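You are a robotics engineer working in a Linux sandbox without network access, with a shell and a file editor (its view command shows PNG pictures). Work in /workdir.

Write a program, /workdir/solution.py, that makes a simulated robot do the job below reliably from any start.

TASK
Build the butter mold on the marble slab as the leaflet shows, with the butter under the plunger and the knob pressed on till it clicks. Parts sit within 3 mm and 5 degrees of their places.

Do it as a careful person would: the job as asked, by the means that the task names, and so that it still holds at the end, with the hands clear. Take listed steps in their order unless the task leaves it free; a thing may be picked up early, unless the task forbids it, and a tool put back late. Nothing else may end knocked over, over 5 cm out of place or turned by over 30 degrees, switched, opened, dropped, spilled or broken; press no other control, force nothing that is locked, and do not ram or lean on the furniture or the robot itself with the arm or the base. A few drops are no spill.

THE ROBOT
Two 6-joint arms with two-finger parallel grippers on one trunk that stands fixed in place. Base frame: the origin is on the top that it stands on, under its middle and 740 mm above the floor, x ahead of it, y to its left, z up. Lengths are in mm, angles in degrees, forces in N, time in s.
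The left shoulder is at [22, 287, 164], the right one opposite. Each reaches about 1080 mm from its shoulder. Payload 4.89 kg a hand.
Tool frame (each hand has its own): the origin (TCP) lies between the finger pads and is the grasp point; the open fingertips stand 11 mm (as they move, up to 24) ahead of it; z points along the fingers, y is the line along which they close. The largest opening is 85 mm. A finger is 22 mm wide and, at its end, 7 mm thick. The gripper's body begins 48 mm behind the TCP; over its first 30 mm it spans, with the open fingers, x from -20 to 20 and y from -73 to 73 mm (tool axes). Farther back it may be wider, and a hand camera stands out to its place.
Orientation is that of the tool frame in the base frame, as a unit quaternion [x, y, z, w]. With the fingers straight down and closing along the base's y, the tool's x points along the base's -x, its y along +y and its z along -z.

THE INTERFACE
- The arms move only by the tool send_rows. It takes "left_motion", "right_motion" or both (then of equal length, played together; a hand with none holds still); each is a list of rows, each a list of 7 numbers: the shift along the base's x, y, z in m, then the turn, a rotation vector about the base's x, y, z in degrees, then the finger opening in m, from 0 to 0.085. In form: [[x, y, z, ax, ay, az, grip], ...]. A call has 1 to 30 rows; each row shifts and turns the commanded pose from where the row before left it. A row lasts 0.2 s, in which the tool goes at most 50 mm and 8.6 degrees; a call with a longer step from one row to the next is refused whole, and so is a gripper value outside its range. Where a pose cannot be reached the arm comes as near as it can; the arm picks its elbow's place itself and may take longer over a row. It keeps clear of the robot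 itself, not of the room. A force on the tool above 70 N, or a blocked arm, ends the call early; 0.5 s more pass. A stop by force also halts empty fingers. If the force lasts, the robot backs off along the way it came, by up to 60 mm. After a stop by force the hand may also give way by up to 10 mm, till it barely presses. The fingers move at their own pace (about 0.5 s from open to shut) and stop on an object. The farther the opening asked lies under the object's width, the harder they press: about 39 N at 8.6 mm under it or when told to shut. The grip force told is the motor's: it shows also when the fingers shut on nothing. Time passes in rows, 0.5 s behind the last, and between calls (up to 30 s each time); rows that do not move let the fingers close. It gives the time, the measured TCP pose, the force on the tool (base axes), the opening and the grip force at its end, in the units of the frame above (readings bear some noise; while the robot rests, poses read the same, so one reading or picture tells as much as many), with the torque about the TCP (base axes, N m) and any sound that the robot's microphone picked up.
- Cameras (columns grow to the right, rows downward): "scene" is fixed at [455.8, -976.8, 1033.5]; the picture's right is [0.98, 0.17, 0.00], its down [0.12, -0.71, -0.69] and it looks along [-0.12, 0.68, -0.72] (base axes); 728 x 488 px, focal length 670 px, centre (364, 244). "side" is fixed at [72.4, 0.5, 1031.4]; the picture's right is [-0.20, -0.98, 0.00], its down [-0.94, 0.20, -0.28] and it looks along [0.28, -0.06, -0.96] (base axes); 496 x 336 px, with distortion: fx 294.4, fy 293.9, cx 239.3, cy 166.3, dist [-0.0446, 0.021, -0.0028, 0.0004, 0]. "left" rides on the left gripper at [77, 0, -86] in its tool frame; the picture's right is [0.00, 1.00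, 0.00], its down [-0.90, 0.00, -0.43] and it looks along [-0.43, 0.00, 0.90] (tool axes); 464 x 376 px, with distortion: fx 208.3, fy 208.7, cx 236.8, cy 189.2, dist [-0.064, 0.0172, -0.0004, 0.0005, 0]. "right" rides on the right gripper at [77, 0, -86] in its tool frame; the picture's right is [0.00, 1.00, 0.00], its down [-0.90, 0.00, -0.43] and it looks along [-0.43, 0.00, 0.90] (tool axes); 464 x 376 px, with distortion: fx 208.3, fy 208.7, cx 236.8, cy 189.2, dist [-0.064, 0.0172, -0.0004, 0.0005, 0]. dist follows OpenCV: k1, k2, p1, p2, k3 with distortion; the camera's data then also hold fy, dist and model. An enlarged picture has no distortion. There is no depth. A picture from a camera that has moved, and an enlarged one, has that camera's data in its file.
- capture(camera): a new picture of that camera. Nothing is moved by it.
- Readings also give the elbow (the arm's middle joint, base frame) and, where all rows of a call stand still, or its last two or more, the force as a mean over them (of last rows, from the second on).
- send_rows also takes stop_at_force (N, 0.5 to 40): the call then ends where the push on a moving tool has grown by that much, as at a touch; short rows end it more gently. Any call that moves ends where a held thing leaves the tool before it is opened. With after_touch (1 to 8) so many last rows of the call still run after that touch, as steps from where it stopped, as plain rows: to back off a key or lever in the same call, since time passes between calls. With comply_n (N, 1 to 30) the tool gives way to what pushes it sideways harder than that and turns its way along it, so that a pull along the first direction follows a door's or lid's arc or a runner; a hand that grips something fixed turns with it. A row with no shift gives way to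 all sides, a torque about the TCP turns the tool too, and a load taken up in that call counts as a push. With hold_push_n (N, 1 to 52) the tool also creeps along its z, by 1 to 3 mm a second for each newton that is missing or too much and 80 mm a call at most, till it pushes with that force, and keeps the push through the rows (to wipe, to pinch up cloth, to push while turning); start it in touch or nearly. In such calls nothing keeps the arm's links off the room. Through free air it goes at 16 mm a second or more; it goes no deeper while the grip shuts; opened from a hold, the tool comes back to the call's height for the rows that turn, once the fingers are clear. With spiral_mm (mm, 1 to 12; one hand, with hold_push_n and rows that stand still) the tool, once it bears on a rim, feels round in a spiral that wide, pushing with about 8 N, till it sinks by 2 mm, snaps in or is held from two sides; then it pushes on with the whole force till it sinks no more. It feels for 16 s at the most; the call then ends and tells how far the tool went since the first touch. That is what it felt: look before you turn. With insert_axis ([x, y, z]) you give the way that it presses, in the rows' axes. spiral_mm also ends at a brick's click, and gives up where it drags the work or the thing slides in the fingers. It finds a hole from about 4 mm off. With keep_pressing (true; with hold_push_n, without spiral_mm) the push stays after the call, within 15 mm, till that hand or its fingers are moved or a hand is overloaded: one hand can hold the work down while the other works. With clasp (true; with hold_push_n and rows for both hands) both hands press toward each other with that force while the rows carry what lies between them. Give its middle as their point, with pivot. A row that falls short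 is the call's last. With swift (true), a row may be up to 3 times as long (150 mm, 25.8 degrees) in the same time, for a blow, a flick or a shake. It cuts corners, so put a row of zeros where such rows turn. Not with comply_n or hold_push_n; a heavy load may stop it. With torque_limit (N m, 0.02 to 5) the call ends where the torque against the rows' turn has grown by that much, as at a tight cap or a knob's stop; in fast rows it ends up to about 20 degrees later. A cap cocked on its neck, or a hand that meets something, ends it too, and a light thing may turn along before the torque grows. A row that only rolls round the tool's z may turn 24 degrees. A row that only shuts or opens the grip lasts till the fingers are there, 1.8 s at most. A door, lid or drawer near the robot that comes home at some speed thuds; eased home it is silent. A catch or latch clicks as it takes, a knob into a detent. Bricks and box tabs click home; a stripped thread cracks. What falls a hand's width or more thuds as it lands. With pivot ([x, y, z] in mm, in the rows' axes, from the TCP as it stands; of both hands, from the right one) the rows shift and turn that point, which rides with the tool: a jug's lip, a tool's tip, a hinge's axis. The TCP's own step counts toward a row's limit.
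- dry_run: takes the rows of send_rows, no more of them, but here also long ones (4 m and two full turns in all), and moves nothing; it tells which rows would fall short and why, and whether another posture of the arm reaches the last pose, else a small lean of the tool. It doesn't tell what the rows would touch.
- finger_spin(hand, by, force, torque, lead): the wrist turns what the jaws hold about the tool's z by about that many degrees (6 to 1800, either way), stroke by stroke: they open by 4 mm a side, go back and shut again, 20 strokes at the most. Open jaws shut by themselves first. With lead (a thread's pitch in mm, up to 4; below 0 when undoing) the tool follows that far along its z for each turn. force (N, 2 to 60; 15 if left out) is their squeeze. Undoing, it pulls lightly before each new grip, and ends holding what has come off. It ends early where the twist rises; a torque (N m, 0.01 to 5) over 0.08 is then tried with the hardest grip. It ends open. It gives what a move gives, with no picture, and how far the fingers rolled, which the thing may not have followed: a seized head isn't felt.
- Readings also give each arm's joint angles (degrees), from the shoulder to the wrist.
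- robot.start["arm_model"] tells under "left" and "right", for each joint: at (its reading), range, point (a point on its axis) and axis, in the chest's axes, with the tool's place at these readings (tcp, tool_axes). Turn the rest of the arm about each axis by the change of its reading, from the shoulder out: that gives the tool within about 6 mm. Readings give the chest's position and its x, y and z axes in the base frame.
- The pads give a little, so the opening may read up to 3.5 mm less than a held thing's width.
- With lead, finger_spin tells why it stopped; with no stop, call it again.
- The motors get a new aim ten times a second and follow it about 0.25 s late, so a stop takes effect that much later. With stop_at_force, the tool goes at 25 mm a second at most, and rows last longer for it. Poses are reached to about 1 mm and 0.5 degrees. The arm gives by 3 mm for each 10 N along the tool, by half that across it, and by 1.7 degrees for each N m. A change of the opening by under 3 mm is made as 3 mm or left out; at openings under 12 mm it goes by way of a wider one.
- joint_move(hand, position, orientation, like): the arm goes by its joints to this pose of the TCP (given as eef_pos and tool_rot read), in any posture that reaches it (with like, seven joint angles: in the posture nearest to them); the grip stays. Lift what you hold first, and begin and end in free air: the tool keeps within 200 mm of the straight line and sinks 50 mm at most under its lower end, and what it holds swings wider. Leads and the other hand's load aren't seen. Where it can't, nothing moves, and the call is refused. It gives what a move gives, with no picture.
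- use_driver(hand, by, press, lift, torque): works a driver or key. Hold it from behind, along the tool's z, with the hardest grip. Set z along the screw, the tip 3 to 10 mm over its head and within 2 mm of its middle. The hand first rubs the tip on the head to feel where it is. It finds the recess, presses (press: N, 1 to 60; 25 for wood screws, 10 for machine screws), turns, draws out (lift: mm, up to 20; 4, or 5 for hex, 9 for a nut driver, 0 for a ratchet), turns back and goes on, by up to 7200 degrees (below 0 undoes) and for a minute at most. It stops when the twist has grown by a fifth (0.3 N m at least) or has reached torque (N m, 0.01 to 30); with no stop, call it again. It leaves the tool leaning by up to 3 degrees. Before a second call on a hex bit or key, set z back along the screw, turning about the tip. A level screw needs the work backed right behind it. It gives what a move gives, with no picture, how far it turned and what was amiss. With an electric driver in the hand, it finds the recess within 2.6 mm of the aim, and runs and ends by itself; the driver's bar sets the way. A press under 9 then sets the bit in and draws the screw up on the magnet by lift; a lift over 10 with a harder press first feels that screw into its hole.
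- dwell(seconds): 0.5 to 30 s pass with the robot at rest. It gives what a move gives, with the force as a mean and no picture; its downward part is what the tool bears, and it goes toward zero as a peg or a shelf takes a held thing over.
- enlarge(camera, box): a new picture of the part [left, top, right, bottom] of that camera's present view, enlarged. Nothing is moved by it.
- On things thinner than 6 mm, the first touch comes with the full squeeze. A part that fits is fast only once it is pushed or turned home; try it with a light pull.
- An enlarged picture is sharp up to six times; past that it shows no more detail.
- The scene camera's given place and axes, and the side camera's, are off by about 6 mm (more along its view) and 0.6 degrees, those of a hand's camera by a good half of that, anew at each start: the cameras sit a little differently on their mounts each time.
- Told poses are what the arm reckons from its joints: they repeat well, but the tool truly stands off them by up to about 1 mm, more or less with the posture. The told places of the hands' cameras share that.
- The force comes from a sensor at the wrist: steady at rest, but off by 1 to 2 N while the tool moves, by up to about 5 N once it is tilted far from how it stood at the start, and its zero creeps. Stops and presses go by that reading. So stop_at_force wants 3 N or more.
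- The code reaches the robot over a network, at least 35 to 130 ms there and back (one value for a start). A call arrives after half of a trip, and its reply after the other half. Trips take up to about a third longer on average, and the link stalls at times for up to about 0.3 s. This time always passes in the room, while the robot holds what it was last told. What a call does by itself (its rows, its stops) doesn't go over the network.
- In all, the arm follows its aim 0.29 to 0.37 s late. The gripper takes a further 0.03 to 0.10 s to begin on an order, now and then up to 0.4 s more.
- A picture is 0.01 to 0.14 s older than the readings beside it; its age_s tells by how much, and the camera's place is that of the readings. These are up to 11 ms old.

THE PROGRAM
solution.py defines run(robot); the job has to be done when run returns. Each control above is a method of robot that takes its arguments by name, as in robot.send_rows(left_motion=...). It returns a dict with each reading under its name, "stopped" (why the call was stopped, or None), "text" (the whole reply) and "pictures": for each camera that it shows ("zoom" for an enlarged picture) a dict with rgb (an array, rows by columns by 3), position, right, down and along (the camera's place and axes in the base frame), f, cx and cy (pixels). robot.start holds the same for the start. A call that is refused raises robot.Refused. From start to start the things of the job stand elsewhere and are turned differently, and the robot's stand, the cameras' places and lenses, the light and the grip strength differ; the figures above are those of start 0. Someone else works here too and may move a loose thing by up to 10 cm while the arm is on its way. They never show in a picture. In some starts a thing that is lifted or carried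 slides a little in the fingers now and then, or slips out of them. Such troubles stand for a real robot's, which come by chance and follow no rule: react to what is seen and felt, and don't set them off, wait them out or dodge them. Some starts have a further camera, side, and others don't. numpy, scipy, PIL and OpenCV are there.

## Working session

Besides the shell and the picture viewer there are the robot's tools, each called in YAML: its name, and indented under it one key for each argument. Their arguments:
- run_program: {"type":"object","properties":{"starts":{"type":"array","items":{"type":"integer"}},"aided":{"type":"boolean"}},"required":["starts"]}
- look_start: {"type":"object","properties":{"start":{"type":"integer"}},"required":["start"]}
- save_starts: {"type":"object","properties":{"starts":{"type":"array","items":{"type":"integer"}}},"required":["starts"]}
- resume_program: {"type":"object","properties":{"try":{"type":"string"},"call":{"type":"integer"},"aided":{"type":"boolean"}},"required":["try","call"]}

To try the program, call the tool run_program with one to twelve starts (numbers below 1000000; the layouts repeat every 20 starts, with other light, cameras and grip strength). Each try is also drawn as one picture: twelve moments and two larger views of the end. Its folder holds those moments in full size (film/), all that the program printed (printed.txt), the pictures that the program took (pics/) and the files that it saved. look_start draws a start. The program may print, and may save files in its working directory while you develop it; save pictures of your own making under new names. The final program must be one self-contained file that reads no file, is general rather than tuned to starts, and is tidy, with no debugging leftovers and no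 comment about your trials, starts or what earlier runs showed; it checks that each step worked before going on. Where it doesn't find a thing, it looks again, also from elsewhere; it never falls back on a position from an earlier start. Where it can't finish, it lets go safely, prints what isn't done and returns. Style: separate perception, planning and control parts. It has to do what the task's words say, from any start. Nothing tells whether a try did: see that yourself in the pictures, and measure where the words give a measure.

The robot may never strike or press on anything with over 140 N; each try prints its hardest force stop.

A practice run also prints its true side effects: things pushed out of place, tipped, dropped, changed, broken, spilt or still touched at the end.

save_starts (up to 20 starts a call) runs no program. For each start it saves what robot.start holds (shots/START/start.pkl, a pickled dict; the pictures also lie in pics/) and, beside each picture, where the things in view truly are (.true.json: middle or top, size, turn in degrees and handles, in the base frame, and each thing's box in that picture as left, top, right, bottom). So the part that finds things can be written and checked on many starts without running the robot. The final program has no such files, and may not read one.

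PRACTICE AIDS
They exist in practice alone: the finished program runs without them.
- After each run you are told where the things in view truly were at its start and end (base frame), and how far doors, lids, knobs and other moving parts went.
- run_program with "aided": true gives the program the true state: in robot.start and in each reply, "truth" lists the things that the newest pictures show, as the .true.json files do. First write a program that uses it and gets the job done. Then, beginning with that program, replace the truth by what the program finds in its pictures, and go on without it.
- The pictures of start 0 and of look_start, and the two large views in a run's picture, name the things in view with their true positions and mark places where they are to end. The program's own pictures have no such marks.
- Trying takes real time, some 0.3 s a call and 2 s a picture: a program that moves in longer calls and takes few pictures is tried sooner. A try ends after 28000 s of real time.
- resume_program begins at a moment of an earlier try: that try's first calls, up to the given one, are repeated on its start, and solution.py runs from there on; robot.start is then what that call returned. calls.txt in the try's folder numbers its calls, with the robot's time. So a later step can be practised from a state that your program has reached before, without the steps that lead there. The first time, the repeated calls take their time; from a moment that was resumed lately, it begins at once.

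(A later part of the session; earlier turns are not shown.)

```bash
cd /workdir && cat src/20_perception.py src/40_control.py
```

```text
# ======================================================================================
# Perception
# ======================================================================================

# Each material's brightness range, and its redness and yellowness at the brightness levels.
LEVELS = (12, 35, 80, 140, 210)
MATERIALS = {
    "light": ((18, 255), (0.24, 0.23, 0.18, 0.14, 0.08), (0.39, 0.39, 0.30, 0.24, 0.18)),
    "dark": ((0, 140), (0.50, 0.43, 0.36, 0.28, 0.25), (0.42, 0.39, 0.23, 0.17, 0.15)),
    "butter": ((30, 255), (0.18, 0.17, 0.15, 0.11, 0.05), (0.60, 0.60, 0.59, 0.55, 0.40)),
    "white": ((95, 255), (0.09, 0.09, 0.05, 0.02, 0.00), (0.13, 0.13, 0.06, 0.02, 0.00)),
    "green": ((0, 150), (-0.11, -0.15, -0.17, -0.18, -0.18), (0.19, 0.13, 0.07, 0.05, 0.05)),
    "table": ((0, 120), (0.21, 0.19, 0.14, 0.12, 0.12), (0.18, 0.16, 0.09, 0.08, 0.08)),
    "grey": ((0, 95), (0.05, 0.05, 0.05, 0.05, 0.05), (0.05, 0.05, 0.05, 0.05, 0.05)),
}
# How far a fit may move a pose: shifts along and turns about x, y and z.
FREE = np.array([20, 20, 20, 20, 20, 20.0])
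GROUNDED = np.array([20, 20, 0.6, 20, 20, 20])
LEVEL = np.array([20, 20, 0.01, 0.01, 0.01, 20])
SNUG = np.array([0.2, 0.2, 0.2, 0.2, 0.2, 0.2])
FIXED = np.full(6, 0.001)
ARM_ERROR = np.array([0.5, 0.5, 0.5, 0.1, 0.1, 0.1])
MOUNT_ERROR = np.array([3, 3, 6, 0.3, 0.3, 0.3])
COARSE, FINE = (9, 7, 5, 3.5, 2.5, 1.5, 1), (3.5, 2.5, 1.5, 1, 0.7)
# A fit that may have caught on the wrong edges is begun again from these offsets.
LEANS = [turn(axis, lean) for axis in "xy" for lean in (-7, 7)]
SIDESTEPS = [shift(x, y, 0) for x in (0, -12, 12) for y in (0, -10, 10)]
SEEN, SURE, PLAIN = 0.42, 0.55, 0.7     # agreements: found, confirmed, beyond doubt


def best_of(results):
    """The result with the highest score, which is its first entry."""
    return max(results, key=lambda result: result[0])


def materials_of(rgb):
    """For each material, the pixels that look most like it."""
    red, green, blue = np.log(rgb + 6).transpose(2, 0, 1)
    misfits = []
    for (darkest, brightest), redness, yellowness in MATERIALS.values():
        a = red - green - np.interp(rgb[..., 1], LEVELS, redness)
        b = green - blue - np.interp(rgb[..., 1], LEVELS, yellowness)
        light = green - green.clip(np.log(darkest + 6), np.log(brightest + 6))
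        misfits.append(a * a - 1.3 * a * b + b * b + 0.1 * light * light)
    best = np.argmin(misfits, axis=0)
    return {name: best == index for index, name in enumerate(MATERIALS)}


def white_balance(rgb):
    """The gains that make the brightest things, the slab and the leaflet, a light grey."""
    pixels = rgb.reshape(-1, 3)[rgb.max(2).ravel() < 252]
    return 200 / np.median(pixels[pixels.min(1) >= np.percentile(pixels.min(1), 96)], axis=0)


class View:
    """A hand camera's picture, with the camera's pose and the robot's parts that block it."""

    def __init__(self, picture, gains, mount, screens):
        axes = np.array([picture["right"], picture["down"], picture["along"]]).T
        self.mounted = pose(Rotation.from_matrix(axes).as_matrix(), picture["position"]) @ mount
        self.pose, self.screens = self.mounted, screens
        self.focal, self.middle = picture["f"], np.array([picture["cx"], picture["cy"]]) - 0.5
        self.rgb = cv2.GaussianBlur((picture["rgb"] * gains).astype(np.float32), (0, 0), 0.8)
        self.size = np.array(self.rgb.shape[1::-1])
        self.masks = materials_of(self.rgb)

    @property
    def eye(self):
        return self.pose[:3, 3]

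    def project(self, points):
        local = apply(inverse(self.pose), points)
        return self.middle + self.focal * local[..., :2] / np.maximum(local[..., 2:], 1)

    def scale(self, point):
        """Pixels per millimetre at the point."""
        return self.focal / max(apply(inverse(self.pose), point)[2], 30)

    def rays(self, pixels):
        """The pixels' directions in the camera's frame."""
        flat = (np.asarray(pixels) - self.middle) / self.focal
        return np.concatenate([flat, np.ones_like(flat[..., :1])], -1)

    def onto_level(self, pixels, height):
        rays = self.rays(pixels) @ self.pose[:3, :3].T
        return self.eye + rays * (height - self.eye[2]) / np.minimum(rays[..., 2:], -1e-3)

    def frames(self, points):
        pixels = self.project(points)
        return np.all((pixels > 3) & (pixels < self.size - 4), axis=1)

    def shows(self, points, others):
        """Which points lie in the picture with no other thing in front of them."""
        shown = self.frames(points)
        for things, swell in ((self.screens, 1.5), (others, -1.0)):
            for thing in things:
                shown[shown] = ~thing.hides(points[shown], self.eye, swell)
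        return shown

    def outlines(self, thing, colour=None):
        """The outline of each of the thing's solids, as far as it lies ahead, in pixels."""
        found = []
        for solid in thing.shape.solids:
            corners = apply(inverse(self.pose) @ thing.pose, solid.corners)
            ahead, behind = corners[corners[:, 2] > 20], corners[corners[:, 2] <= 20][:, None]
            if len(ahead) and colour in (None, solid.colour):
                cuts = ahead + (behind - ahead) * (ahead[:, 2:] - 20) / (ahead - behind)[..., 2:]
                pixels = self.project(apply(self.pose, np.r_[ahead, cuts.reshape(-1, 3)]))
                found.append(cv2.convexHull(pixels.astype(np.float32))[:, 0])
        return found

    def cover(self, things, colour=None):
        return painted([outline for thing in things for outline in self.outlines(thing, colour)],
                       self.size)


def painted(outlines, size):
    mask = np.zeros(size[::-1], np.uint8)
    for outline in outlines:
        cv2.fillConvexPoly(mask, (outline * 8).round().astype(np.int32), 1, shift=3)
    return mask


def grown(mask, pixels):
    """The mask widened by so many pixels, or narrowed where they are below zero."""
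    kernel = cv2.getStructuringElement(cv2.MORPH_ELLIPSE, (2 * int(np.ceil(abs(pixels))) + 1,) * 2)
    return (cv2.dilate if pixels > 0 else cv2.erode)(mask.astype(np.uint8), kernel) > 0


def sampled(image, pixels):
    x, y = pixels.astype(np.float32).transpose(2, 0, 1)
    return cv2.remap(image, x, y, cv2.INTER_LINEAR, borderMode=cv2.BORDER_REPLICATE)


@dataclass
class Matches:
    """Marks of a shape, and for each the plane through the eye in which its edge was seen."""
    marks: np.ndarray
    planes: np.ndarray
    weights: np.ndarray
    offsets: np.ndarray


def match_edges(thing, view, scenery, reach):
    """Looks across each visible edge of the thing for the nearest strong change of colour."""
    shape, others = thing.shape, [other for other in scenery if other is not thing]
    toward = apply(inverse(thing.pose), view.eye) - shape.marks
    left, right = (toward * shape.left).sum(1) > 0, (toward * shape.right).sum(1) > 0
    keep = (left != right) | (left & shape.sharp & (reach < 6))
    keep[keep] = view.shows(apply(thing.pose, shape.marks[keep]), others)
    keep[keep] = ~thing.hides(apply(thing.pose, shape.marks[keep]), view.eye, -0.25)
    if keep.sum() < 5:
        return None
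    marks, on_outline = shape.marks[keep], (left != right)[keep]
    pixels, onward, outward = (view.project(apply(thing.pose, marks + 0.1 * step)) for step in
                               (0, shape.tangents[keep], (shape.left + shape.right)[keep]))
    along = unit(onward - pixels)
    across = along[:, ::-1] * [-1, 1]
    across *= np.where((across * (outward - pixels)).sum(1) < 0, -1, 1)[:, None]

    scale = view.scale(thing.centre)
    span = max(2.0, reach * scale)
    steps = np.arange(-np.ceil(span) - 2, np.ceil(span) + 2.1, 0.5)
    lines = pixels[:, None] + steps[:, None] * across[:, None]
    colours = sum(sampled(view.rgb, lines + side * along[:, None]) for side in (-1.5, 0, 1.5)) / 3
    own = sampled(view.masks[shape.colour].astype(np.float32), lines)
    change = length(colours[:, 2:] - colours[:, :-2])
    before, peak, after = change[:, 2:-4], change[:, 3:-3], change[:, 4:-2]
    leaving = (own[:, :-8] - own[:, 8:]).clip(0, 1) * on_outline[:, None]
    scores = (np.sqrt(peak) * (peak >= before) * (peak >= after) * (peak > 3)
              * np.exp(-(steps[4:-4] / span) ** 2) * (1 + min(reach, 4) * leaving))
    best = np.arange(len(marks)), scores.argmax(1)
    before, peak, after = before[best], peak[best], after[best]
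    offsets = steps[4:-4][best[1]] + 0.25 * (
        (before - after) / np.minimum(before - 2 * peak + after, -1e-6)).clip(-1, 1)
    found = pixels + offsets[:, None] * across
    planes = unit(np.cross(view.rays(found), view.rays(found + along)))
    return Matches(marks, planes, (scores[best] > 0) * np.minimum(peak / 12, 1), offsets / scale)


def fit(freedoms, views, scenery, reaches, mount_freedom=FIXED):
    """Moves the things, each within its freedom, until their edges lie on those in the views.

    Each view's camera gives a little too. Gives the change of the mount that all views share.
    """
    things = list(freedoms)
    spreads = np.array([*freedoms.values(), *[ARM_ERROR] * len(views), mount_freedom], float)
    moved, columns = np.zeros(spreads.shape), np.arange(spreads.size).reshape(-1, 6)
    for view in views:
        view.pose = view.mounted
    for reach in reaches:
        found = [(index, slot, view, match_edges(thing, view, scenery, reach))
                 for index, thing in enumerate(things)
                 for slot, view in enumerate(views, len(things))]
        for _ in range(3):
            normal, gradient = np.diag(spreads.ravel() ** -2), (moved / spreads ** 2).ravel()
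            for index, slot, view, matches in found:
                if matches is not None:
                    errors, weights, slopes = misfit(things[index], view, matches, reach)
                    used = columns[[index, slot, -1]].ravel()
                    normal[np.ix_(used, used)] += (slopes.T * weights) @ slopes
                    gradient[used] += slopes.T @ (weights * errors)
            step = -np.linalg.solve(normal, gradient).reshape(-1, 6)
            moved += step
            for thing, six in zip(things, step):
                thing.pose = shift(*thing.centre) @ twist(six) @ shift(*-thing.centre) @ thing.pose
            for view, six in zip(views, moved[len(things):]):
                view.pose = view.mounted @ twist(moved[-1] + six)
    return twist(moved[-1])


def misfit(thing, view, matches, reach):
    """Each mark's distance from its plane, its weight, and its slopes by thing, view and mount."""
    scale, points = view.scale(thing.centre), apply(thing.pose, matches.marks)
    local, planes = apply(inverse(view.pose), points), matches.planes @ view.pose[:3, :3].T
    errors = (local * matches.planes).sum(1)
    leeway = max(reach / 4, 0.5 / scale)
    by_thing = np.c_[planes, np.radians(np.cross(points - thing.centre, planes))]
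    by_camera = -np.c_[matches.planes, np.radians(np.cross(local, matches.planes))]
    return (errors, matches.weights / (1 + (errors / leeway) ** 2) * min(scale / 2, 1) ** 2,
            np.c_[by_thing, by_camera, by_camera])


def colours_met(thing, view, scenery):
    """For each point inside the thing that the view shows, whether it has the right colour."""
    others, met = [other for other in scenery if other is not thing], []
    for solid in thing.shape.solids:
        points = apply(thing.pose, solid.inside)
        x, y = view.project(points[view.shows(points, others)]).round().astype(int).T
        met += list(view.masks[solid.colour][y, x])
    return met


def agreement(thing, views, scenery):
    """From 0 to 1, how well the edges and the colours in the views bear the thing's pose out."""
    scores, weights = [0], [20]
    for view in views:
        matches, colours = match_edges(thing, view, scenery, 1.0), colours_met(thing, view, scenery)
        if matches is not None and colours:
            close = abs(matches.offsets) < max(0.7, 1 / view.scale(thing.centre))
            scores.append(np.mean(close & (matches.weights > 0.3)) * np.mean(colours) ** 0.5)
            weights.append(4 * len(matches.marks))
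    return np.average(scores, weights=weights) * (thing.corners[:, 2].min() > -6)


def gone_from(view, things, scenery):
    """The things of which the view should show much, but whose colour is not there."""
    shown = [(thing, colours_met(thing, view, scenery)) for thing in things]
    return [thing for thing, met in shown if np.mean(met or [1]) < 0.45
            and len(met) > 0.4 * sum(len(solid.inside) for solid in thing.shape.solids)]


def evidence_for(colour, view, known, wall):
    """Per pixel: 1 for that colour, -1 for the background, 0 where known things are in the way."""
    evidence = np.where(view.masks[colour], 1, -1).astype(np.float32)
    ground = view.onto_level(np.dstack(np.meshgrid(*map(np.arange, view.size))), 20)
    evidence[(ground[..., 0] > wall) | (ground[..., 0] < -80) | (abs(ground[..., 1]) > 600)] = -1
    explained = view.cover(known, colour) | view.cover(view.screens)
    explained |= view.cover([thing for thing in known if thing.shape is LEAFLET])
    evidence[grown(explained, 3 * view.scale(view.onto_level(view.size / 2, 20)))] = 0
    return cv2.GaussianBlur(evidence, (0, 0), 0.8)


def blobs_in(evidence, least_area):
    """The middles of the larger patches of the colour."""
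    patches = grown(grown(evidence > 0, -1), 2).astype(np.uint8)
    _, _, stats, middles = cv2.connectedComponentsWithStats(patches)
    areas = stats[1:, cv2.CC_STAT_AREA]
    return [middles[1 + index] for index in np.argsort(-areas)[:6] if areas[index] > least_area]


def slide_outline(thing, view, evidence, reach):
    """Slides the thing's outline over the evidence: the best score, and its middle's pixel then."""
    scale = view.scale(thing.centre)
    shrink = min(1.0, 26 / (thing.shape.radius * scale))
    outlines = [outline * shrink for outline in view.outlines(thing, thing.shape.colour)]
    if not outlines:
        return 0, view.project(thing.centre)
    rim, slack = max(2, 5 * scale * shrink), int(reach * scale * shrink) + 1
    corner = np.floor(np.concatenate(outlines).min(0) - rim - 1)
    size = (np.concatenate(outlines).max(0) + rim + 3 - corner).astype(int).clip(max=300)
    inside = painted([outline - corner for outline in outlines], size) > 0
    around = grown(inside, rim) & ~inside
    template = inside / max(inside.sum(), 1) - around / max(around.sum(), 1)
    patch = cv2.warpAffine(evidence, np.c_[np.eye(2) * shrink, slack - corner],
                           tuple(map(int, size + 2 * slack)))
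    _, score, _, place = cv2.minMaxLoc(cv2.matchTemplate(patch, template.astype(np.float32),
                                                         cv2.TM_CCORR))
    return score / 2, view.project(thing.centre) + (np.array(place) - slack) / shrink


def crossing(views, pixels, height):
    """The point nearest to the pixels' rays; with only one ray, the height decides."""
    matrix, vector = 0.01 * np.outer(UP, UP), 0.01 * height * UP
    for view, pixel in zip(views, pixels):
        ray = unit(view.pose[:3, :3] @ view.rays(pixel))
        aside = np.eye(3) - np.outer(ray, ray)
        matrix, vector = matrix + aside, vector + aside @ view.eye
    return np.linalg.solve(matrix, vector)


@functools.lru_cache(maxsize=None)
def lying_poses(shape, askew):
    """The ways in which the shape rests, or may lie askew, with its middle over the origin."""
    turns = [turn("z", yaw) @ rest for rest in shape.rests for yaw in range(0, 360, 10)]
    if askew:
        turns = ALL_TURNS
    same, kept = shape.symmetries[:, :3, :3], []
    least = 1 + 2 * np.cos(np.radians(22 if askew else 8))
    for turned in turns:
        if not kept or np.einsum("kij,sij->ks", np.array(kept)[:, :3, :3],
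                                 turned[:3, :3] @ same).max() < least:
            kept.append(turned)
    return [shape.grounded(turned) for turned in kept]


def poses_under(shape, view, pixel, support, askew=False):
    """Poses of the shape on a support of that height, with its middle at the pixel."""
    for lying in lying_poses(shape, askew):
        x, y, _ = view.onto_level(pixel, support + apply(lying, shape.centre)[2])
        yield shift(x, y, support) @ lying


def best_guesses(shape, guesses, views, evidences, count):
    """Slides each guess onto the colour in the views; gives the best ones that differ."""
    tried = []
    for guess in guesses:
        thing = Thing(shape, guess)
        height = thing.centre[2]
        for reach in (max(15, 0.6 * shape.radius), 6):
            scores, pixels = zip(*(slide_outline(thing, view, evidence, reach)
                                   for view, evidence in zip(views, evidences)))
            thing.pose = shift(*(crossing(views, pixels, height) - thing.centre)) @ thing.pose
        tried.append((np.mean(scores), thing))
    kept = []
    for score, thing in sorted(tried, key=lambda pair: -pair[0]):
        if len(kept) < count and all(distance > 15 or degrees > 24 for distance, degrees in
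                                     (thing.deviation(other) for _, other in kept)):
            kept.append((score, thing.pose))
    return kept


def best_fit(thing, guesses, views, scenery, freedom=FREE):
    """Fits the thing from each guess and leaves it at the best; gives that fit's agreement."""
    def attempt(guess, reaches):
        thing.pose = guess
        fit({thing: freedom}, views, scenery, reaches)
        return agreement(thing, views, scenery), thing.pose

    results = [attempt(guess, COARSE) for guess in guesses]
    score, best = best_of(results)
    if 0.25 < score < 0.8:
        middle = shift(*thing.shape.centre)
        results += [attempt(best @ middle @ nudge @ inverse(middle), COARSE[1:])
                    for nudge in (SIDESTEPS if freedom is LEVEL else LEANS)]
    return attempt(best_of(results)[1], FINE)[0]


def supports_under(scene, view, pixel):
    """The heights of what a part at that pixel may lie on: the table or a board, and the mold."""
    heights = [height for height in (28, 80) if any(
        thing.distance(view.onto_level([pixel], height + 10), 30)[0] < 30
        and thing.corners[:, 2].max() > height - 3 for thing in scene.mold)]
    return [6] + heights


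def locate(thing, views, scene):
    """Fits a thing that lies about where it is thought to, perhaps turned; gives the agreement."""
    shape, expected = thing.shape, thing.pose
    known = [other for other in scene.things if other is not thing]
    evidences = [evidence_for(shape.colour, view, known, scene.wall) for view in views]
    pixel, support = views[0].project(thing.centre), thing.corners[:, 2].min()
    results = []
    for askew in (False, True) if shape.grips else (False,):
        guesses = best_guesses(shape, poses_under(shape, views[0], pixel, support, askew),
                               views, evidences, 5)
        score = best_fit(thing, [expected] + [guess for _, guess in guesses], views, known,
                         FREE if shape.grips else LEVEL)
        results.append((score, thing.pose))
        if score > PLAIN:
            break
    score, thing.pose = best_of(results)
    return score


def fit_mount(slab, views, scenery):
    """Fits the slab and the mount of the views' camera; gives the agreement and that change."""
    results, rough = [], slab.pose
    for sidestep in SIDESTEPS:
        slab.pose = rough @ sidestep
        change = fit({slab: LEVEL}, views, scenery, (14, 12, *COARSE, 1), MOUNT_ERROR)
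        results.append((agreement(slab, views, scenery), slab.pose, change))
    score, slab.pose, change = best_of(results)
    return score, change


def crevice_middle(part, place, view):
    """The middle of a block that lies between walls near the place, seen from above.

    The walls' shadows look like the block's edges, so this goes by the dark crevice round it.
    """
    half = np.ptp(part.shape.corners, axis=0) / 2
    frame = shift(*place[:2], part.centre[2] + half[2] - 4) @ turn("z", heading(part.pose))
    offsets, along = np.meshgrid(np.arange(-4.5, 4.6, 0.25), np.linspace(-0.7, 0.7, 30))
    middle = np.r_[place[:2], part.centre[2]]
    for index in range(4):
        side = frame @ turn("z", 90 * index)
        probes = np.dstack([half[index % 2] + offsets, half[1 - index % 2] * along, 0 * along])
        brightness = sampled(view.rgb, view.project(apply(side, probes))).sum((0, 2))
        middle += offsets[0, brightness.argmin()] / 2 * side[:3, 0]
    return middle


def slid_poses(tool, hold):
    """Poses into which a held part may have slid or swung between the pads."""
    return [tool @ shift(0, 0, 12 + depth) @ turn("y", swing) @ shift(0, 0, -12) @ hold
            for depth in (0, 11, 22, 32) for swing in (-45, -30, -15, 0, 15, 30, 45)]


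def leaflet_in(views):
    """Finds the leaflet by its foot, a long step from the table to white paper; or None."""
    across = np.linspace(-200, 200, 21)
    paper = [(x, y, 1.7 * x) for x in (4, 10) for y in across]
    table = [(-x, y, 0) for x in (4, 12) for y in across]
    beside = [(x, side * y, 1.7 * x) for x in (4, 8, 12) for y in (218, 230) for side in (1, -1)]
    signs = np.repeat([1, -1], [len(paper), len(table + beside)])
    places = np.array(list(itertools.product(range(300, 720, 4), range(-300, 300, 8), [0])))
    tried = []
    for yaw in range(-24, 25, 3):
        probes = places[:, None] + apply(turn("z", yaw), paper + table + beside)
        votes = 0
        for view in views:
            evidence = np.where(view.masks["white"], 1, -1) * (1 - view.cover(view.screens))
            votes += sampled(np.pad(evidence, 1).astype(np.float32), view.project(probes) + 1)
        scores = np.sign(votes) @ signs / len(signs)
        tried.append((scores.max(), yaw, places[scores.argmax()]))
    score, yaw, place = best_of(tried)
    return Thing(LEAFLET, shift(*place) @ turn("z", yaw)) if score > 0.6 else None



# ======================================================================================
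# Control
# ======================================================================================

STILL = np.zeros(6)


def steps_between(tools):
    """The shifts and turns, in base axes, that lead from each pose to the next."""
    turns = Rotation.from_matrix(tools[1:, :3, :3] @ tools[:-1, :3, :3].transpose(0, 2, 1))
    return np.c_[np.diff(tools[:, :3, 3], axis=0), turns.as_rotvec(degrees=True)]


class Arms:
    """Sends rows to the robot and keeps its latest readings.

    The joints stick, so a tool comes to rest about half a millimetre off its aim, now to this
    side and now to that. Moves are therefore reckoned from the aim, which readings only refine.
    """

    def __init__(self, robot):
        self.robot = robot
        self.reading = dict(robot.start)
        self.asked = {hand: self.gap(hand) for hand in HANDS}
        self.aims = {hand: self.tool(hand) for hand in HANDS}
        self.clicked = False

    def tool(self, hand):
        return pose(Rotation.from_quat(self.reading[f"{hand}_tool_rot"]).as_matrix(),
                    self.reading[f"{hand}_eef_pos"])

    def gap(self, hand):
        return float(np.clip(self.reading[f"{hand}_finger_gap"], 0, WIDE_OPEN))

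    def grips_something(self, hand):
        return self.reading[f"{hand}_gripper_force"] > 1.5 and self.gap(hand) > 4

    def in_usual_posture(self, hand):
        """Whether the joints stand as the plans reckon for the tool's pose."""
        joints = np.delete(self.reading[f"{hand}_joint angles"], 2)
        return np.all(np.cos(np.radians(joints - joints_for(hand, self.tool(hand)))) > 0.98)

    def order(self, control, **arguments):
        try:
            reply = control(**arguments)
        except self.robot.Refused as refusal:
            raise Trouble(f"a move was refused: {refusal}") from refusal
        self.reading.update(reply)
        self.clicked |= any(text.startswith("heard") and ("click" in text or "snap" in text)
                            for text in reply["text"].splitlines())
        return reply

    def swing_home(self, hand):
        """Takes the arm home by its joints, into the usual posture."""
        self.order(self.robot.joint_move, hand=hand, position=HOME[hand][:3, 3].tolist(),
                   orientation=Rotation.from_matrix(HOME[hand][:3, :3]).as_quat().tolist(),
                   like=np.insert(joints_for(hand, HOME[hand])[0], 2, 0).tolist())
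        self.aims[hand] = self.tool(hand)

    def send(self, hand, steps, **options):
        """Runs steps of a shift and a turn in base axes; tells whether a stop ended them."""
        for first in range(0, len(steps), 30):
            some = np.array(steps[first:first + 30])
            rows = np.c_[some[:, :3] / 1000, some[:, 3:], [self.asked[hand] / 1000] * len(some)]
            reply = self.order(self.robot.send_rows, **{f"{hand}_motion": rows.tolist()}, **options)
            self.follow_aim(hand, some, reply["stopped"])
            if reply["stopped"]:
                return True
        return False

    def follow_aim(self, hand, steps, stopped):
        """Moves the aim along the steps; after a stop, only as far as the tool got."""
        path, tool = [self.aims[hand]], self.tool(hand)
        for step in np.repeat(steps, 8, axis=0) / 8:
            path.append(pose(twist(step)[:3, :3] @ path[-1][:3, :3], path[-1][:3, 3] + step[:3]))
        aim = min(path if stopped else path[-1:],
                  key=lambda passed: length(untwist(inverse(passed) @ tool)))
        off = untwist(inverse(aim) @ tool)
        self.aims[hand] = aim @ twist(off * (0.2 if abs(off).max() < 3 else 1))

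    def travel(self, hand, legs, pace=40.0):
        """Follows the legs at the pace (mm a row), pausing so as not to cut their corners."""
        steps = []
        for leg in [np.r_[[self.aims[hand]], legs[0][1:]], *legs[1:]]:
            fine = steps_between(leg)
            effort = np.maximum(length(fine[:, :3]) / pace, length(fine[:, 3:]) / min(8, pace / 4))
            every = max(1, int(1 / max(effort.max(), 1e-6)))
            stops = leg[np.unique(np.r_[np.arange(0, len(leg), every), len(leg) - 1])]
            steps += [*steps_between(stops), STILL]
        if self.send(hand, steps + [STILL]):
            self.send(hand, [STILL] * 3)
            raise Trouble(f"the {hand} hand was stopped on its way")
        miss = untwist(inverse(legs[-1][-1]) @ self.tool(hand))
        if length(miss[:3]) > 8 or length(miss[3:]) > 3:
            raise Trouble(f"the {hand} hand did not get where it was sent")

    def glide(self, hand, goal, pace=15.0):
        self.travel(hand, [line(self.tool(hand), goal, pace / 2)], pace)

    def feel(self, hand, goal, force, pace=4.0):
        """Goes straight to the goal unless it meets the force; tells whether it did meet it."""
        steps = steps_between(line(self.aims[hand], goal, pace))
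        return self.send(hand, steps, stop_at_force=force)

    def push(self, hand, depth):
        """A short push down and back; the arm's spring turns the depth into about 3 N a mm.

        It aims a little toward the shoulder, because the arm gives outward under the load.
        """
        outward = unit((self.aims[hand][:3, 3] - SHOULDER * MIRROR[hand]) * [1, 1, 0])
        back = np.r_[UP + 0.12 * outward, 0, 0, 0]
        self.send(hand, [-depth * back, STILL, (depth + 10) * back, STILL])

    def ease_in(self, hand):
        """Pushes the held part down lightly, letting chamfers guide it."""
        self.send(hand, [STILL] * 8, hold_push_n=7, comply_n=2, insert_axis=(-UP).tolist())
        self.aims[hand] = self.tool(hand)

    def spiral(self, hand):
        """Lets the held part feel round on a rim until it drops in, and pushes it down."""
        self.send(hand, [STILL] * 3, hold_push_n=9, spiral_mm=3, insert_axis=(-UP).tolist())
        self.aims[hand] = self.tool(hand)

    def rise(self, hand, height):
        self.send(hand, [*steps_between(line(np.eye(4), shift(0, 0, height))), STILL])

    def set_fingers(self, hand, opening):
        opening = float(np.clip(opening, 0, WIDE_OPEN))
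        if abs(opening - self.asked[hand]) > 1:
            self.asked[hand] = opening
            self.send(hand, [STILL] * 2)

    def picture(self, hand, box):
        return self.robot.enlarge(camera=hand, box=[int(round(v)) for v in box])["pictures"]["zoom"]
```

```bash
cd /workdir && cat dev/dbg.py build.sh res.sh dev/ed.py
```

```text
# ---- development aids (not part of the final program) ----
import pickle, time, traceback
np.set_printoptions(precision=2, suppress=True, linewidth=170)
DBG = dict(n=0, b=None, calls=0, base=0, out=open('log.txt', 'w'))
SHAPES = {s.name: s for s in (LONG, SHORT, BUTTER, PLUNGER, YOKE, KNOB, SLAB, TRAY, RACK, LEAFLET, CAMERA_POST, HANGINGS)}
def _overlay(v, things, scenery):
    im = np.clip(v.rgb * 1.2, 0, 255).astype(np.uint8)
    for t in things:
        m = match_edges(t, v, scenery, 1.0)
        if m is None: continue
        good = (m.weights > .3) & (abs(m.offsets) < max(.7, 1 / v.scale(t.centre)))
        for p, g in zip(v.project(apply(t.pose, m.marks)), good):
            cv2.circle(im, tuple(p.round().astype(int).tolist()), 0, (0, 255, 255) if g else (255, 0, 255), 2)
    return cv2.copyMakeBorder(im, 0, max(0, 384 - im.shape[0]), 0, max(0, 464 - im.shape[1]), 0)[:384, :464]
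def _save(tag, views, things, scenery):
    DBG['n'] += 1
    cv2.imwrite(f"o{DBG['n']:03d}_{tag.replace(' ', '_')}.jpg", np.hstack([_overlay(v, things, scenery) for v in views])[..., ::-1])
    return DBG['n']
def _say(*a, loud=False):
    head = f"[{DBG['calls'] + DBG['base']:3d} {DBG['b'].arms.reading['clock']:5.0f}]"
    _print(head, *a, file=DBG['out'], flush=True)
    if loud: _print(head, *a)
_print = print
def print(*a): _say(*a, loud=True)
def _wrap(owner, name, after):
    inner = owner[name] if isinstance(owner, dict) else getattr(owner, name)
    def outer(*a, **k):
        t0 = time.process_time(); DBG['depth'] = DBG.get('depth', 0) + 1
        try: r = inner(*a, **k)
        finally: DBG['depth'] -= 1
        DBG['dt'] = time.process_time() - t0
        after(r, *a, **k); return r
    if isinstance(owner, dict): owner[name] = outer
    else: setattr(owner, name, outer)
def _ypr(T): return Rotation.from_matrix(T[:3, :3]).as_euler('ZYX', degrees=True).round(1)
def _fitted(r, t, g, v, s, *f):
    import sys
    if sys._getframe(2).f_code.co_name != 'measure':
        _say(f"  fit {t} {r:.2f}", t.centre.round(1), _ypr(t.pose), '#', _save(f'fit_{t}', v, [t], s), f"{DBG['dt']:.1f}s", sys._getframe(2).f_code.co_name)
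_wrap(globals(), 'best_fit', _fitted)
def _agree(r, t, v, s): DBG['views'] = v
_wrap(globals(), 'agreement', _agree)
def _measured(r, b, part, target, *g, **k):
    _say(f"  measure {part} {r:.2f} off", untwist(inverse(part.nearest(target)) @ part.pose), '#', _save(f'm_{part}', DBG['views'], b.scene.mold + [part], b.scene.things), f"{DBG['dt']:.1f}s", _truth(part))
_wrap(Surveyor, 'measure', _measured)
def _F(a, h): return np.array(a.reading[h + '_contact_force'])
_wrap(Arms, 'feel', lambda r, a, h, g, f, p=0: _say('  feel', h, 'stop' if r else 'free', 'left', (g[:3, 3] - a.tool(h)[:3, 3]).round(2), 'F', _F(a, h), '' if 'as was asked' in (a.reading['stopped'] or 'as was asked') else a.reading['stopped']))
_wrap(globals(), 'fit_mount', lambda r, t, v, s: _say(f'  mount {r[0]:.2f}', t.centre, _ypr(t.pose), untwist(r[1]), '#', _save('mount', v, [t], s), f"{DBG['dt']:.1f}s"))
_wrap(Arms, 'push', lambda r, a, h, f, **k: _say('  push', h, f, k, a.tool(h)[:3, 3], 'F', _F(a, h), a.reading['stopped'] or ''))
_wrap(Arms, 'set_fingers', lambda r, a, h, o: o < 84 and _say('  fingers', h, round(o, 1), 'gap', a.gap(h), 'N', a.reading[h + '_gripper_force']))
_wrap(globals(), 'plan_pick', lambda r, sc, p, g: _say('plan_pick', r and (r[0].hand, str(r[0].load), r[1].tool[:3, 3].round(), 'lean', int(angle(r[1].tool[:3, 2], -UP)), 'open', r[1].opening, 'reared' * int(r[1].other.tool[2, 3] > 400), 'handovers', len(r[2].handovers), 'seat lean', int(angle(r[2].way.tool[:3, 2], -UP))), f"{DBG['dt']:.1f}s"))
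_wrap(Arms, 'ease_in', lambda r, a, h: _say('  ease', h, a.tool(h)[:3, 3], 'F', _F(a, h), (a.reading['stopped'] or '')[22:90]))
_wrap(Arms, 'spiral', lambda r, a, h: _say('  spiral', h, a.tool(h)[:3, 3], 'F', _F(a, h), (a.reading['stopped'] or '')[22:90]))
_wrap(Builder, 'drag', lambda r, b, p, t: _say('DRAG', p, p.centre, len(t), t[0]))
_wrap(Builder, 'hand_over', lambda r, b, h: _say('HANDOVER done'))
_wrap(Surveyor, 'inspect_level', lambda r, e, p: _say('  level', p, untwist(inverse(p.nearest(e.scene.slab.pose @ STEPS[4].place)) @ p.pose), _truth(p)))
def _looked(r, e, hand, *a): DBG['last_view'] = r
_wrap(Surveyor, 'look', _looked)
def _dump(r, e, p):
    v = DBG['last_view']; n = _save('level', [v], e.scene.mold + [p], e.scene.things)
    pickle.dump(dict(rgb=v.rgb.astype(np.float16), mounted=v.mounted, focal=v.focal, middle=v.middle, things=[(str(t), t.pose) for t in e.scene.mold + [p]], truth=DBG.get('truth')), open(f'level_{n}.pkl', 'wb'))
_wrap(Surveyor, 'inspect_level', _dump)
def _truth(part):
    T = {t['name']: t for t in DBG.get('truth') or []}
    if part.shape is BUTTER and 'cold butter block' in T and 'marble slab' in T:
        return 'TRUE', turn('z', -heading(part.pose))[:3, :3] @ (np.array(T['cold butter block']['centre']) - T['marble slab']['centre'])
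    return ''
_wrap(globals(), 'plan_view', lambda r, s, *a: (r is None or DBG['dt'] > 4) and _say('plan_view', s.stance.hand, r is not None, f"{DBG['dt']:.1f}s"))
_wrap(globals(), 'gone_from', lambda r, v, t, s: r and _say('gone', [str(x) for x in r], '#', _save('gone', [v], r, s), loud=True))
def _state(b):
    sc = b.scene; every = sc.things + sc.lost
    S = dict(things=[(str(t), t.pose, t in sc.lost) for t in every], built=[every.index(t) for t in sc.built], wall=sc.wall, gains=b.eyes.gains, mounts=b.eyes.mounts, asked=b.arms.asked,
             lenses={h: dict(f=l['f'], cx=l['cx'], cy=l['cy'], shape=l['rgb'].shape) for h, l in b.eyes.lenses.items() if h in HANDS}, call=DBG['calls'] + DBG['base'])
    pickle.dump(S, open(f"state_{S['call']}.pkl", 'wb')); _say('STATE', len(sc.built), 'built')
_wrap(Surveyor, 'survey', lambda r, e: _state(DBG['b']))
_wrap(Builder, 'advance', lambda r, b, step: _state(b))
class _Spy:
    def __init__(s, r): s.r = r; s.start = dict(r.start); s.start.setdefault('pictures', {}); s.Refused = r.Refused
    def __getattr__(s, n):
        def call(**k):
            DBG['calls'] += 1; r = getattr(s.r, n)(**k); DBG['text'] = r['text']; DBG['truth'] = r.get('truth') or DBG.get('truth')
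            extra = [l for l in r['text'].splitlines() if any(w in l.lower() for w in ('sound', 'snap', 'click', 'thud', 'heard', 'short', 'slip', 'touch')) and not l.startswith('stopped')]
            if extra or (r.get('stopped') and 'stop_at_force' not in k and 'spiral_mm' not in k): _say('      >>', n, r.get('stopped'), extra)
            return r
        return call
_init = Builder.__init__
def _new(s, r):
    _init(s, r); DBG['b'] = s
    if 'RESUME' in globals():
        S = pickle.loads(RESUME); sc = s.scene; every = [Thing(SHAPES[n], p) for n, p, _ in S['things']]
        sc.things = [t for t, e in zip(every, S['things']) if not e[2]]; sc.lost = [t for t in every if t not in sc.things]
        sc.built = [every[i] for i in S['built']]; sc.slab = next(t for t in every if t.shape is SLAB); sc.wall = S['wall']
        s.eyes.gains, s.eyes.mounts, s.arms.asked, DBG['base'] = S['gains'], S['mounts'], S['asked'], S['call']
        s.eyes.lenses = {h: dict(l, rgb=np.zeros(l['shape'])) for h, l in S['lenses'].items()}
        s.eyes.survey = lambda: None
Builder.__init__ = _new
_run = run
def run(robot):
    try: _run(_Spy(robot)); _say('END built', len(DBG['b'].scene.built), loud=True)
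    except Exception: _print(traceback.format_exc())
#!/bin/bash
# usage: build.sh [extra files to append]
cd /workdir; cat src/[0-9]*.py "$@" > solution.py; python3 -m py_compile solution.py && wc -l solution.py
#!/bin/bash
# usage: res.sh RUN CALL [extras]: build a debug program that resumes from the saved state
cd /workdir; f=runs/$1/state_$2.pkl; shift; shift
python3 -c "print('\nRESUME =', repr(open('$f','rb').read()))" > /tmp/resume.py
./build.sh /tmp/resume.py dev/dbg.py "$@"
def edit(p,*pairs):
    p='/workdir/'+p; s=open(p).read()
    for a,b in pairs:
        if isinstance(a,tuple):
            assert s.count(a[0])==1,(a[0],s.count(a[0]))
            i=s.index(a[0]); j=s.index(a[1],i) if a[1] else len(s); s=s[:i]+b+s[j:]
        else:
            assert s.count(a)==1,(a,s.count(a)); s=s.replace(a,b)
    open(p,'w').write(s)
```

```bash
cd /workdir && cat src/30_planning.py | head -340
```

```text
# ======================================================================================
# Planning
# ======================================================================================

HANDS = ("right", "left")
OTHER = {"right": "left", "left": "right"}
# The left arm is the mirror image of the right one.
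MIRROR = {"right": np.array([1.0, 1.0, 1.0]), "left": np.array([1.0, -1.0, 1.0])}
SHOULDER = np.array([60.0, -420.0, 164.0])
UPPER_ARM, FOREARM, WRIST_SIDE, WRIST_AHEAD, HAND_LENGTH = 425, 392, 134, 100, 242
# Joint ranges, less a reserve and less the postures in which the wrist or the elbow is singular.
JOINT_RANGE = np.array([[-100, 120], [-72, 105], [15, 161], [-60, 267], [22, 158], [-170, 170]])
LINK_RADII = np.array([75, 60, 60, 50, 55, 38, 40, 40, 40])
ALL_LINKS = np.arange(9)
WIDE_OPEN = 85.0
SELF_MARGIN = 37
ARMS_MARGIN = 75
TRAVEL_MARGIN, PASSING_MARGIN = 14, 10     # where a way ends, and along it
SLIDE_MARGIN = 20
TRAVEL_FLOOR = 62       # with the margin, this clears any loose part, wherever it has been put
MEETING_PLACES = np.array([shift(*spot) @ turned for spot, turned in zip(
    np.random.default_rng(0).uniform((170, -170, 210), (370, 170, 400), (4 * len(ALL_TURNS), 3)),
    itertools.cycle(ALL_TURNS))])
REARED_JOINTS = np.array([25, -18, 72, 100, 90, 0])
HOME = {"right": shift(300, -250, 350) @ DOWN, "left": shift(300, 330, 350) @ DOWN}


def joints_for(hand, tools):
    """Inverse kinematics in the arm's usual posture; NaN where a pose is out of reach."""
    x, _, z, tcp = (np.reshape(tools, (-1, 4, 4))[:, :3] * MIRROR[hand][:, None]).transpose(2, 0, 1)
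    wrist = tcp - HAND_LENGTH * z - SHOULDER
    with np.errstate(invalid="ignore"):
        pan = np.arctan2(wrist[:, 1], wrist[:, 0]) - np.arcsin(WRIST_SIDE / length(wrist[:, :2]))
        out = np.c_[np.cos(pan), np.sin(pan), 0 * pan]
        side = np.cross(UP, out)
        ahead = unit(np.cross(z, side))
        far, high = ((wrist - WRIST_AHEAD * ahead) * out).sum(1), (wrist - WRIST_AHEAD * ahead) @ UP
        elbow = np.arccos((far ** 2 + high ** 2 - UPPER_ARM ** 2 - FOREARM ** 2)
                          / (2 * UPPER_ARM * FOREARM))
    lift = np.arctan2(far, high) - np.arctan2(FOREARM * np.sin(elbow),
                                              UPPER_ARM + FOREARM * np.cos(elbow))
    pitch = lift + elbow + np.arctan2(ahead @ UP, (ahead * out).sum(1))
    swing = np.radians(angle(z, side))
    roll = np.arctan2((np.cross(-ahead, x) * z).sum(1), -(ahead * x).sum(1))
    return np.degrees(np.c_[pan, lift, elbow, pitch, swing, roll])


def arm_at(hand, joints):
    """Forward kinematics: the tool poses, and both ends of each link's capsule."""
    pan, lift, elbow, pitch, swing, roll = np.radians(np.reshape(joints, (-1, 6))).T[..., None]
    out = np.c_[np.cos(pan), np.sin(pan), 0 * pan]
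    side = np.cross(UP, out)
    upper, fore, ahead = (np.sin(a) * out + np.cos(a) * UP
                          for a in (lift, lift + elbow, lift + elbow - pitch + np.pi / 2))
    z = np.cos(swing) * side - np.sin(swing) * np.cross(ahead, side)
    x = -np.cos(roll) * ahead - np.sin(roll) * np.cross(z, ahead)
    shoulder = SHOULDER + 0 * out
    bend = shoulder + UPPER_ARM * upper + 7 * side
    end = bend + FOREARM * fore
    wrist = end + (WRIST_SIDE - 7) * side + WRIST_AHEAD * ahead
    links = np.array([
        (shoulder - 160 * UP, shoulder - 100 * UP), (shoulder - 100 * UP, shoulder + 20 * UP),
        (shoulder + 38 * side, shoulder + 158 * side),
        (shoulder + 138 * side, shoulder + 138 * side + 400 * upper),
        (bend + 10 * side, bend + 140 * side), (bend, end), (end - 20 * side, end + 120 * side),
        (wrist - 110 * ahead, wrist + 10 * ahead), (wrist - 20 * z, wrist + 100 * z)])
    x, z, tcp = (vector * MIRROR[hand] for vector in (x, z, wrist + HAND_LENGTH * z))
    tools = np.tile(np.eye(4), (len(x), 1, 1))
    tools[:, :3] = np.stack([x, np.cross(z, x), z, tcp], 2)
    return tools, links.transpose(2, 0, 1, 3) * MIRROR[hand]


def in_range(joints):
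    return np.all((joints > JOINT_RANGE[:, 0]) & (joints < JOINT_RANGE[:, 1]), axis=-1)


def carried(tools, points):
    """The points of the tool frame at each of the tool poses."""
    return points @ tools[:, :3, :3].transpose(0, 2, 1) + tools[:, None, :3, 3]


def link_balls(links, which):
    """Balls that fill the chosen links: their centres and radii."""
    centres = np.linspace(links[:, which, 0], links[:, which, 1], 9, axis=2)
    return centres.reshape(len(links), -1, 3), np.repeat(LINK_RADII[which], 9)


def hand_balls(tools, opening):
    """Balls that fill the gripper: their centres and radii."""
    half, tip = opening / 2, fingertip_reach(opening)
    balls = np.array([(0, 0, -120, 42), (0, 0, -90, 42), (82, 0, -99, 20), (55, 0, -108, 16),
                      (0, 0, -55, 24), (-47, 0, -103, 16)]
                     + [ball for s in (1, -1) for ball in (
                         (0, s * (40 + half / 4), -58, 23), (0, s * (half + 10), tip - 38, 17),
                         (0, s * (half + 6), tip - 11, 12))])
    return carried(tools, balls[:, :3]), balls[:, 3]


def joined(*groups):
    return np.concatenate([g[0] for g in groups], 1), np.concatenate([g[1] for g in groups])


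def gap_to_links(balls, links, which):
    """For each posture, the least gap between the balls and the chosen links."""
    start = links[:, None, which, 0]
    axis = links[:, None, which, 1] - start
    offset = balls[0][:, :, None] - start
    along = ((offset * axis).sum(-1) / (axis * axis).sum(-1)).clip(0, 1)
    gaps = length(offset - along[..., None] * axis) - balls[1][:, None] - LINK_RADII[which]
    return gaps.min((1, 2))


def reachable(hand, tools, opening):
    """Which tool poses the arm can take without coming near itself or near another posture."""
    joints = joints_for(hand, tools)
    wrists = tools[:, :3, 3] - HAND_LENGTH * tools[:, :3, 2] - SHOULDER * MIRROR[hand]
    good = in_range(joints) & (length(wrists[:, :2]) > WRIST_SIDE + 25)
    if good.any():
        tools, links = arm_at(hand, joints[good])
        fist = hand_balls(tools, opening)
        good[good] = np.minimum.reduce([
            gap_to_links(joined(link_balls(links, [6, 7, 8]), fist), links, [0, 1, 2, 3]),
            gap_to_links(link_balls(links, [5]), links, [0, 1, 2]),
            gap_to_links(fist, links, [5])]) > SELF_MARGIN
    return good


@dataclass
class Stance:
    """A hand's pose and opening, and the thing it holds with that thing's pose in the tool."""
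    hand: str
    tool: np.ndarray
    opening: float
    load: Thing = None
    hold: np.ndarray = field(default_factory=lambda: np.eye(4))

    def fingers(self, with_housing=True):
        return Thing(gripper(round(self.opening), with_housing), self.tool)

    def links(self):
        return arm_at(self.hand, joints_for(self.hand, self.tool))[1]

    def limbs(self, count):
        """The arm's first links as things that hide what lies behind them."""
        things = []
        for (start, end), radius in zip(self.links[0, :count], LINK_RADII):
            along = Rotation.align_vectors([end - start], [UP])[0].as_matrix()
            things.append(Thing(rod(radius, round(length(end - start))), pose(along, start)))
        return things


def apart(one, two):
    """Whether both arms keep clear of each other, for each of the stances' tool poses."""
    fists = [hand_balls(np.reshape(each.tool, (-1, 4, 4)), each.opening) for each in (one, two)]
    return ((gap_to_links(link_balls(one.links, ALL_LINKS[2:]), two.links, ALL_LINKS) > ARMS_MARGIN)
            & (gap_to_links(fists[0], two.links, ALL_LINKS) > SELF_MARGIN)
            & (gap_to_links(fists[1], one.links, ALL_LINKS) > SELF_MARGIN))


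def resting(hand):
    return Stance(hand, HOME[hand], WIDE_OPEN)


def reared(hand):
    """The arm drawn up high, which lets the other one work close to its base."""
    return Stance(hand, arm_at(hand, REARED_JOINTS)[0][0], WIDE_OPEN)


def screens(stance, other):
    """The parts of the robot that may block the view of the stance's camera."""
    return [stance.fingers(with_housing=False), other.fingers()] + stance.limbs(6) + other.limbs(9)


class Space:
    """The free space of one arm among the things, beside the other arm in any of its stances."""

    def __init__(self, scene, stance, others, moved=None):
        """Moved maps things to poses at which they are to be thought of instead."""
        self.scene, self.stance, self.others = scene, stance, others
        self.things = [Thing(thing.shape, (moved or {}).get(thing, thing.pose))
                       for thing in scene.things if thing is not stance.load]
        self.things += [other.fingers() for other in others]

    def room(self, points, horizon, floor=0):
        """How far the points are from the floor, the wall and the things."""
        distances = [thing.distance(points, horizon) for thing in self.things]
        return np.min(distances + [points[:, 2] - floor, self.scene.wall - points[:, 0]], axis=0)

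    def clears(self, tools, skin, margin, floor=0):
        tools = np.reshape(tools, (-1, 4, 4))
        return all(self.room(carried(some, skin).reshape(-1, 3), margin + 1, floor).min() >= margin
                   for some in np.array_split(tools, len(tools) // 8 + 1))

    def arm_fits(self, tools):
        """At which of the reachable tool poses the arm is clear of the things and the other arm."""
        stance = replace(self.stance, tool=tools)
        centres, radii = link_balls(stance.links, ALL_LINKS[2:])
        room = self.room(centres.reshape(-1, 3), 80).reshape(len(tools), -1) - radii
        return np.all([room.min(1) > 18, *(apart(stance, other) for other in self.others)], axis=0)

    def arm_follows(self, tools):
        """Whether the arm can go through these tool poses, clear of itself and all else."""
        hand, tools = self.stance.hand, np.reshape(tools, (-1, 4, 4))
        return (reachable(hand, tools, self.stance.opening).all()
                and np.all(abs(np.diff(joints_for(hand, tools), axis=0)) <= 30)
                and self.arm_fits(tools).all())

    def fits(self, tools, margin):
        """Whether the arm can take all these poses, the gripper keeping the margin."""
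        skin = self.stance.fingers().shape.skin
        return self.arm_follows(tools) and self.clears(tools, skin, margin)

    def is_aloft(self, tools, margin=TRAVEL_MARGIN):
        """Whether gripper and load are far from everything, and high over all loose parts."""
        tools, stance = np.reshape(tools, (-1, 4, 4)), self.stance
        if not self.clears(tools, stance.fingers().shape.skin, margin, TRAVEL_FLOOR):
            return False
        if stance.load is None:
            return True
        skin = apply(stance.hold, stance.load.shape.skin)
        balls = carried(tools, skin[::5]), np.zeros(len(skin[::5]))
        own = arm_at(stance.hand, joints_for(stance.hand, tools))[1]
        gaps = [gap_to_links(balls, other.links, ALL_LINKS).min() for other in self.others]
        return (min(gap_to_links(balls, own, ALL_LINKS[:7]).min(), *gaps) > margin
                and self.clears(tools, skin, margin + SLIDE_MARGIN, TRAVEL_FLOOR - SLIDE_MARGIN))

    def is_open(self, tools, margin=TRAVEL_MARGIN):
        return self.arm_follows(tools) and self.is_aloft(tools, margin)

    def leg(self, start, end):
        """A free way between two poses: straight if it can be, else along the joints.

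        An arm that has come to rest within its margins is given a few steps to leave them.
        """
        hand = self.stance.hand
        first, last = joints_for(hand, [start, end])
        count = int(max(abs(last - first).max() / 2.5, length(end[:3, 3] - start[:3, 3]) / 15)) + 2
        parts = np.linspace(0, 1, count)[:, None]
        by_joints = arm_at(hand, first + (last - first) * parts)[0]
        straight = by_joints.copy()
        straight[:, :3, 3] = start[:3, 3] + (end[:3, 3] - start[:3, 3]) * parts
        grace = 1 if self.arm_follows(start) else min(3, count - 1)
        for way in (straight, by_joints):
            if self.arm_follows(way[grace:]) and self.is_aloft(way[1:], PASSING_MARGIN):
                return way
        return None

    def open_stops(self, goal):
        """Poses in the open over, round and between the hand's pose, the goal and home."""
        hand, start, chance = self.stance.hand, self.stance.tool, self.scene.chance
        ends = joints_for(hand, [start, goal, HOME[hand]])
        between = chance.dirichlet([0.25] * 3, 150) @ ends
        joints = chance.normal(between, chance.uniform(3, 16, (150, 1)))
        stops = [raised(end, rise) for end in (start, goal) for rise in (30, 70, 130)]
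        return list(filter(self.is_open, [*stops, HOME[hand], *arm_at(hand, joints)[0]]))

    def route(self, goal):
        """The shortest free chain of legs to the goal, or None."""
        if not self.is_open(goal, PASSING_MARGIN):
            return None
        stops = [self.stance.tool, goal]
        leg = functools.lru_cache(maxsize=None)(lambda a, b: self.leg(stops[a], stops[b]))
        if leg(0, 1) is None:
            stops += self.open_stops(goal)
        joints = joints_for(self.stance.hand, stops)
        costs = 10 + length(joints[:, None] - joints) ** 1.1
        for _ in range(250):
            before, chain = dijkstra(costs, indices=0, return_predecessors=True)[1], [1]
            while chain[0] > 0:
                chain.insert(0, before[chain[0]])
            if chain[0] < 0:
                break
            pairs = list(zip(chain, chain[1:]))
            blocked = next((pair for pair in pairs if leg(*pair) is None), None)
            if blocked is None:
                return [leg(*pair) for pair in pairs]
            costs[blocked] = np.inf
        return None

    def way_out(self, directions, least, margin):
        """Where a straight way, along the first direction that does, is in the open; or None."""
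        stance = self.stance
        for direction in directions:
            ends = np.array([shift(*(distance * direction)) @ stance.tool
                             for distance in range(least, least + 150, 12)])
            ends = ends[reachable(stance.hand, ends, stance.opening)]
            end = next(filter(self.is_open, ends), None)
            if end is None:
                continue
            way = line(stance.tool, end)[1:]
            if self.fits(way, margin) and (stance.load is None or direction is UP or self.clears(
                    way, apply(stance.hold, stance.load.shape.skin), 0)):
                return end
        return None

    def sees(self, tool, points):
        """The share of the points that nothing hides from the camera at this tool pose."""
        robot = screens(Stance(self.stance.hand, tool, self.stance.opening), self.others[0])
        return 1 - np.any([thing.hides(points, (tool @ CAMERA)[:3, 3], -0.5)
                           for thing in self.things + robot], axis=0).mean()


def bearing(azimuth, slant):
    """The direction that leans by slant from straight up toward the azimuth."""
    return (turn("z", azimuth) @ turn("y", slant))[:3, 2]


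def viewpoints(target, direction, distance):
    """Tool poses whose camera looks at the target from that direction, past the fingers."""
    toward = Rotation.align_vectors([direction], [UP])[0].as_matrix()
    aim = pose(toward, target + distance * direction)
    return np.array([aim @ turn("z", roll) @ DOWN @ turn("y", dip) @ shift(*-CAMERA[:3, 3])
                     for dip in (8, 0) for roll in range(0, 360, 30)])


def sides_to_inspect(earlier):
    """Options for a view of a lying part, from another side than the earlier directions."""
    sides = [(slant, bearing(way, slant)) for way in range(0, 360, 30) for slant in (17, 32)]
    return [(abs(slant - 32) / 20 + sum(max(0, 45 - angle(side, seen)) for seen in earlier) / 8,
             side, 250) for slant, side in sides]


def sides_to_observe(closing):
    """Options for a flat view of a part in the other hand, whose fingers close along that line."""
    return [(abs(slant - 55) / 15 + 1 - abs(bearing(azimuth, 90) @ closing) + farther / 40,
             bearing(azimuth, slant), 260 + farther)
            for azimuth in range(0, 360, 20) for slant in (40, 55, 65) for farther in (0, 60)]


def plan_view(space, target, options, watch=None):
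    """A route to the best viewpoint among options of (cost, direction, distance), or None.

    The points to watch should be in plain sight, and a short way for the joints is preferred.
    """
    stance = space.stance
    watch = target[None] if watch is None else watch
    tools = np.concatenate([viewpoints(target, *option[1:]) for option in options])
    costs = np.repeat([option[0] for option in options], len(tools) // len(options))
    travel = abs(joints_for(stance.hand, tools) - joints_for(stance.hand, stance.tool))
```

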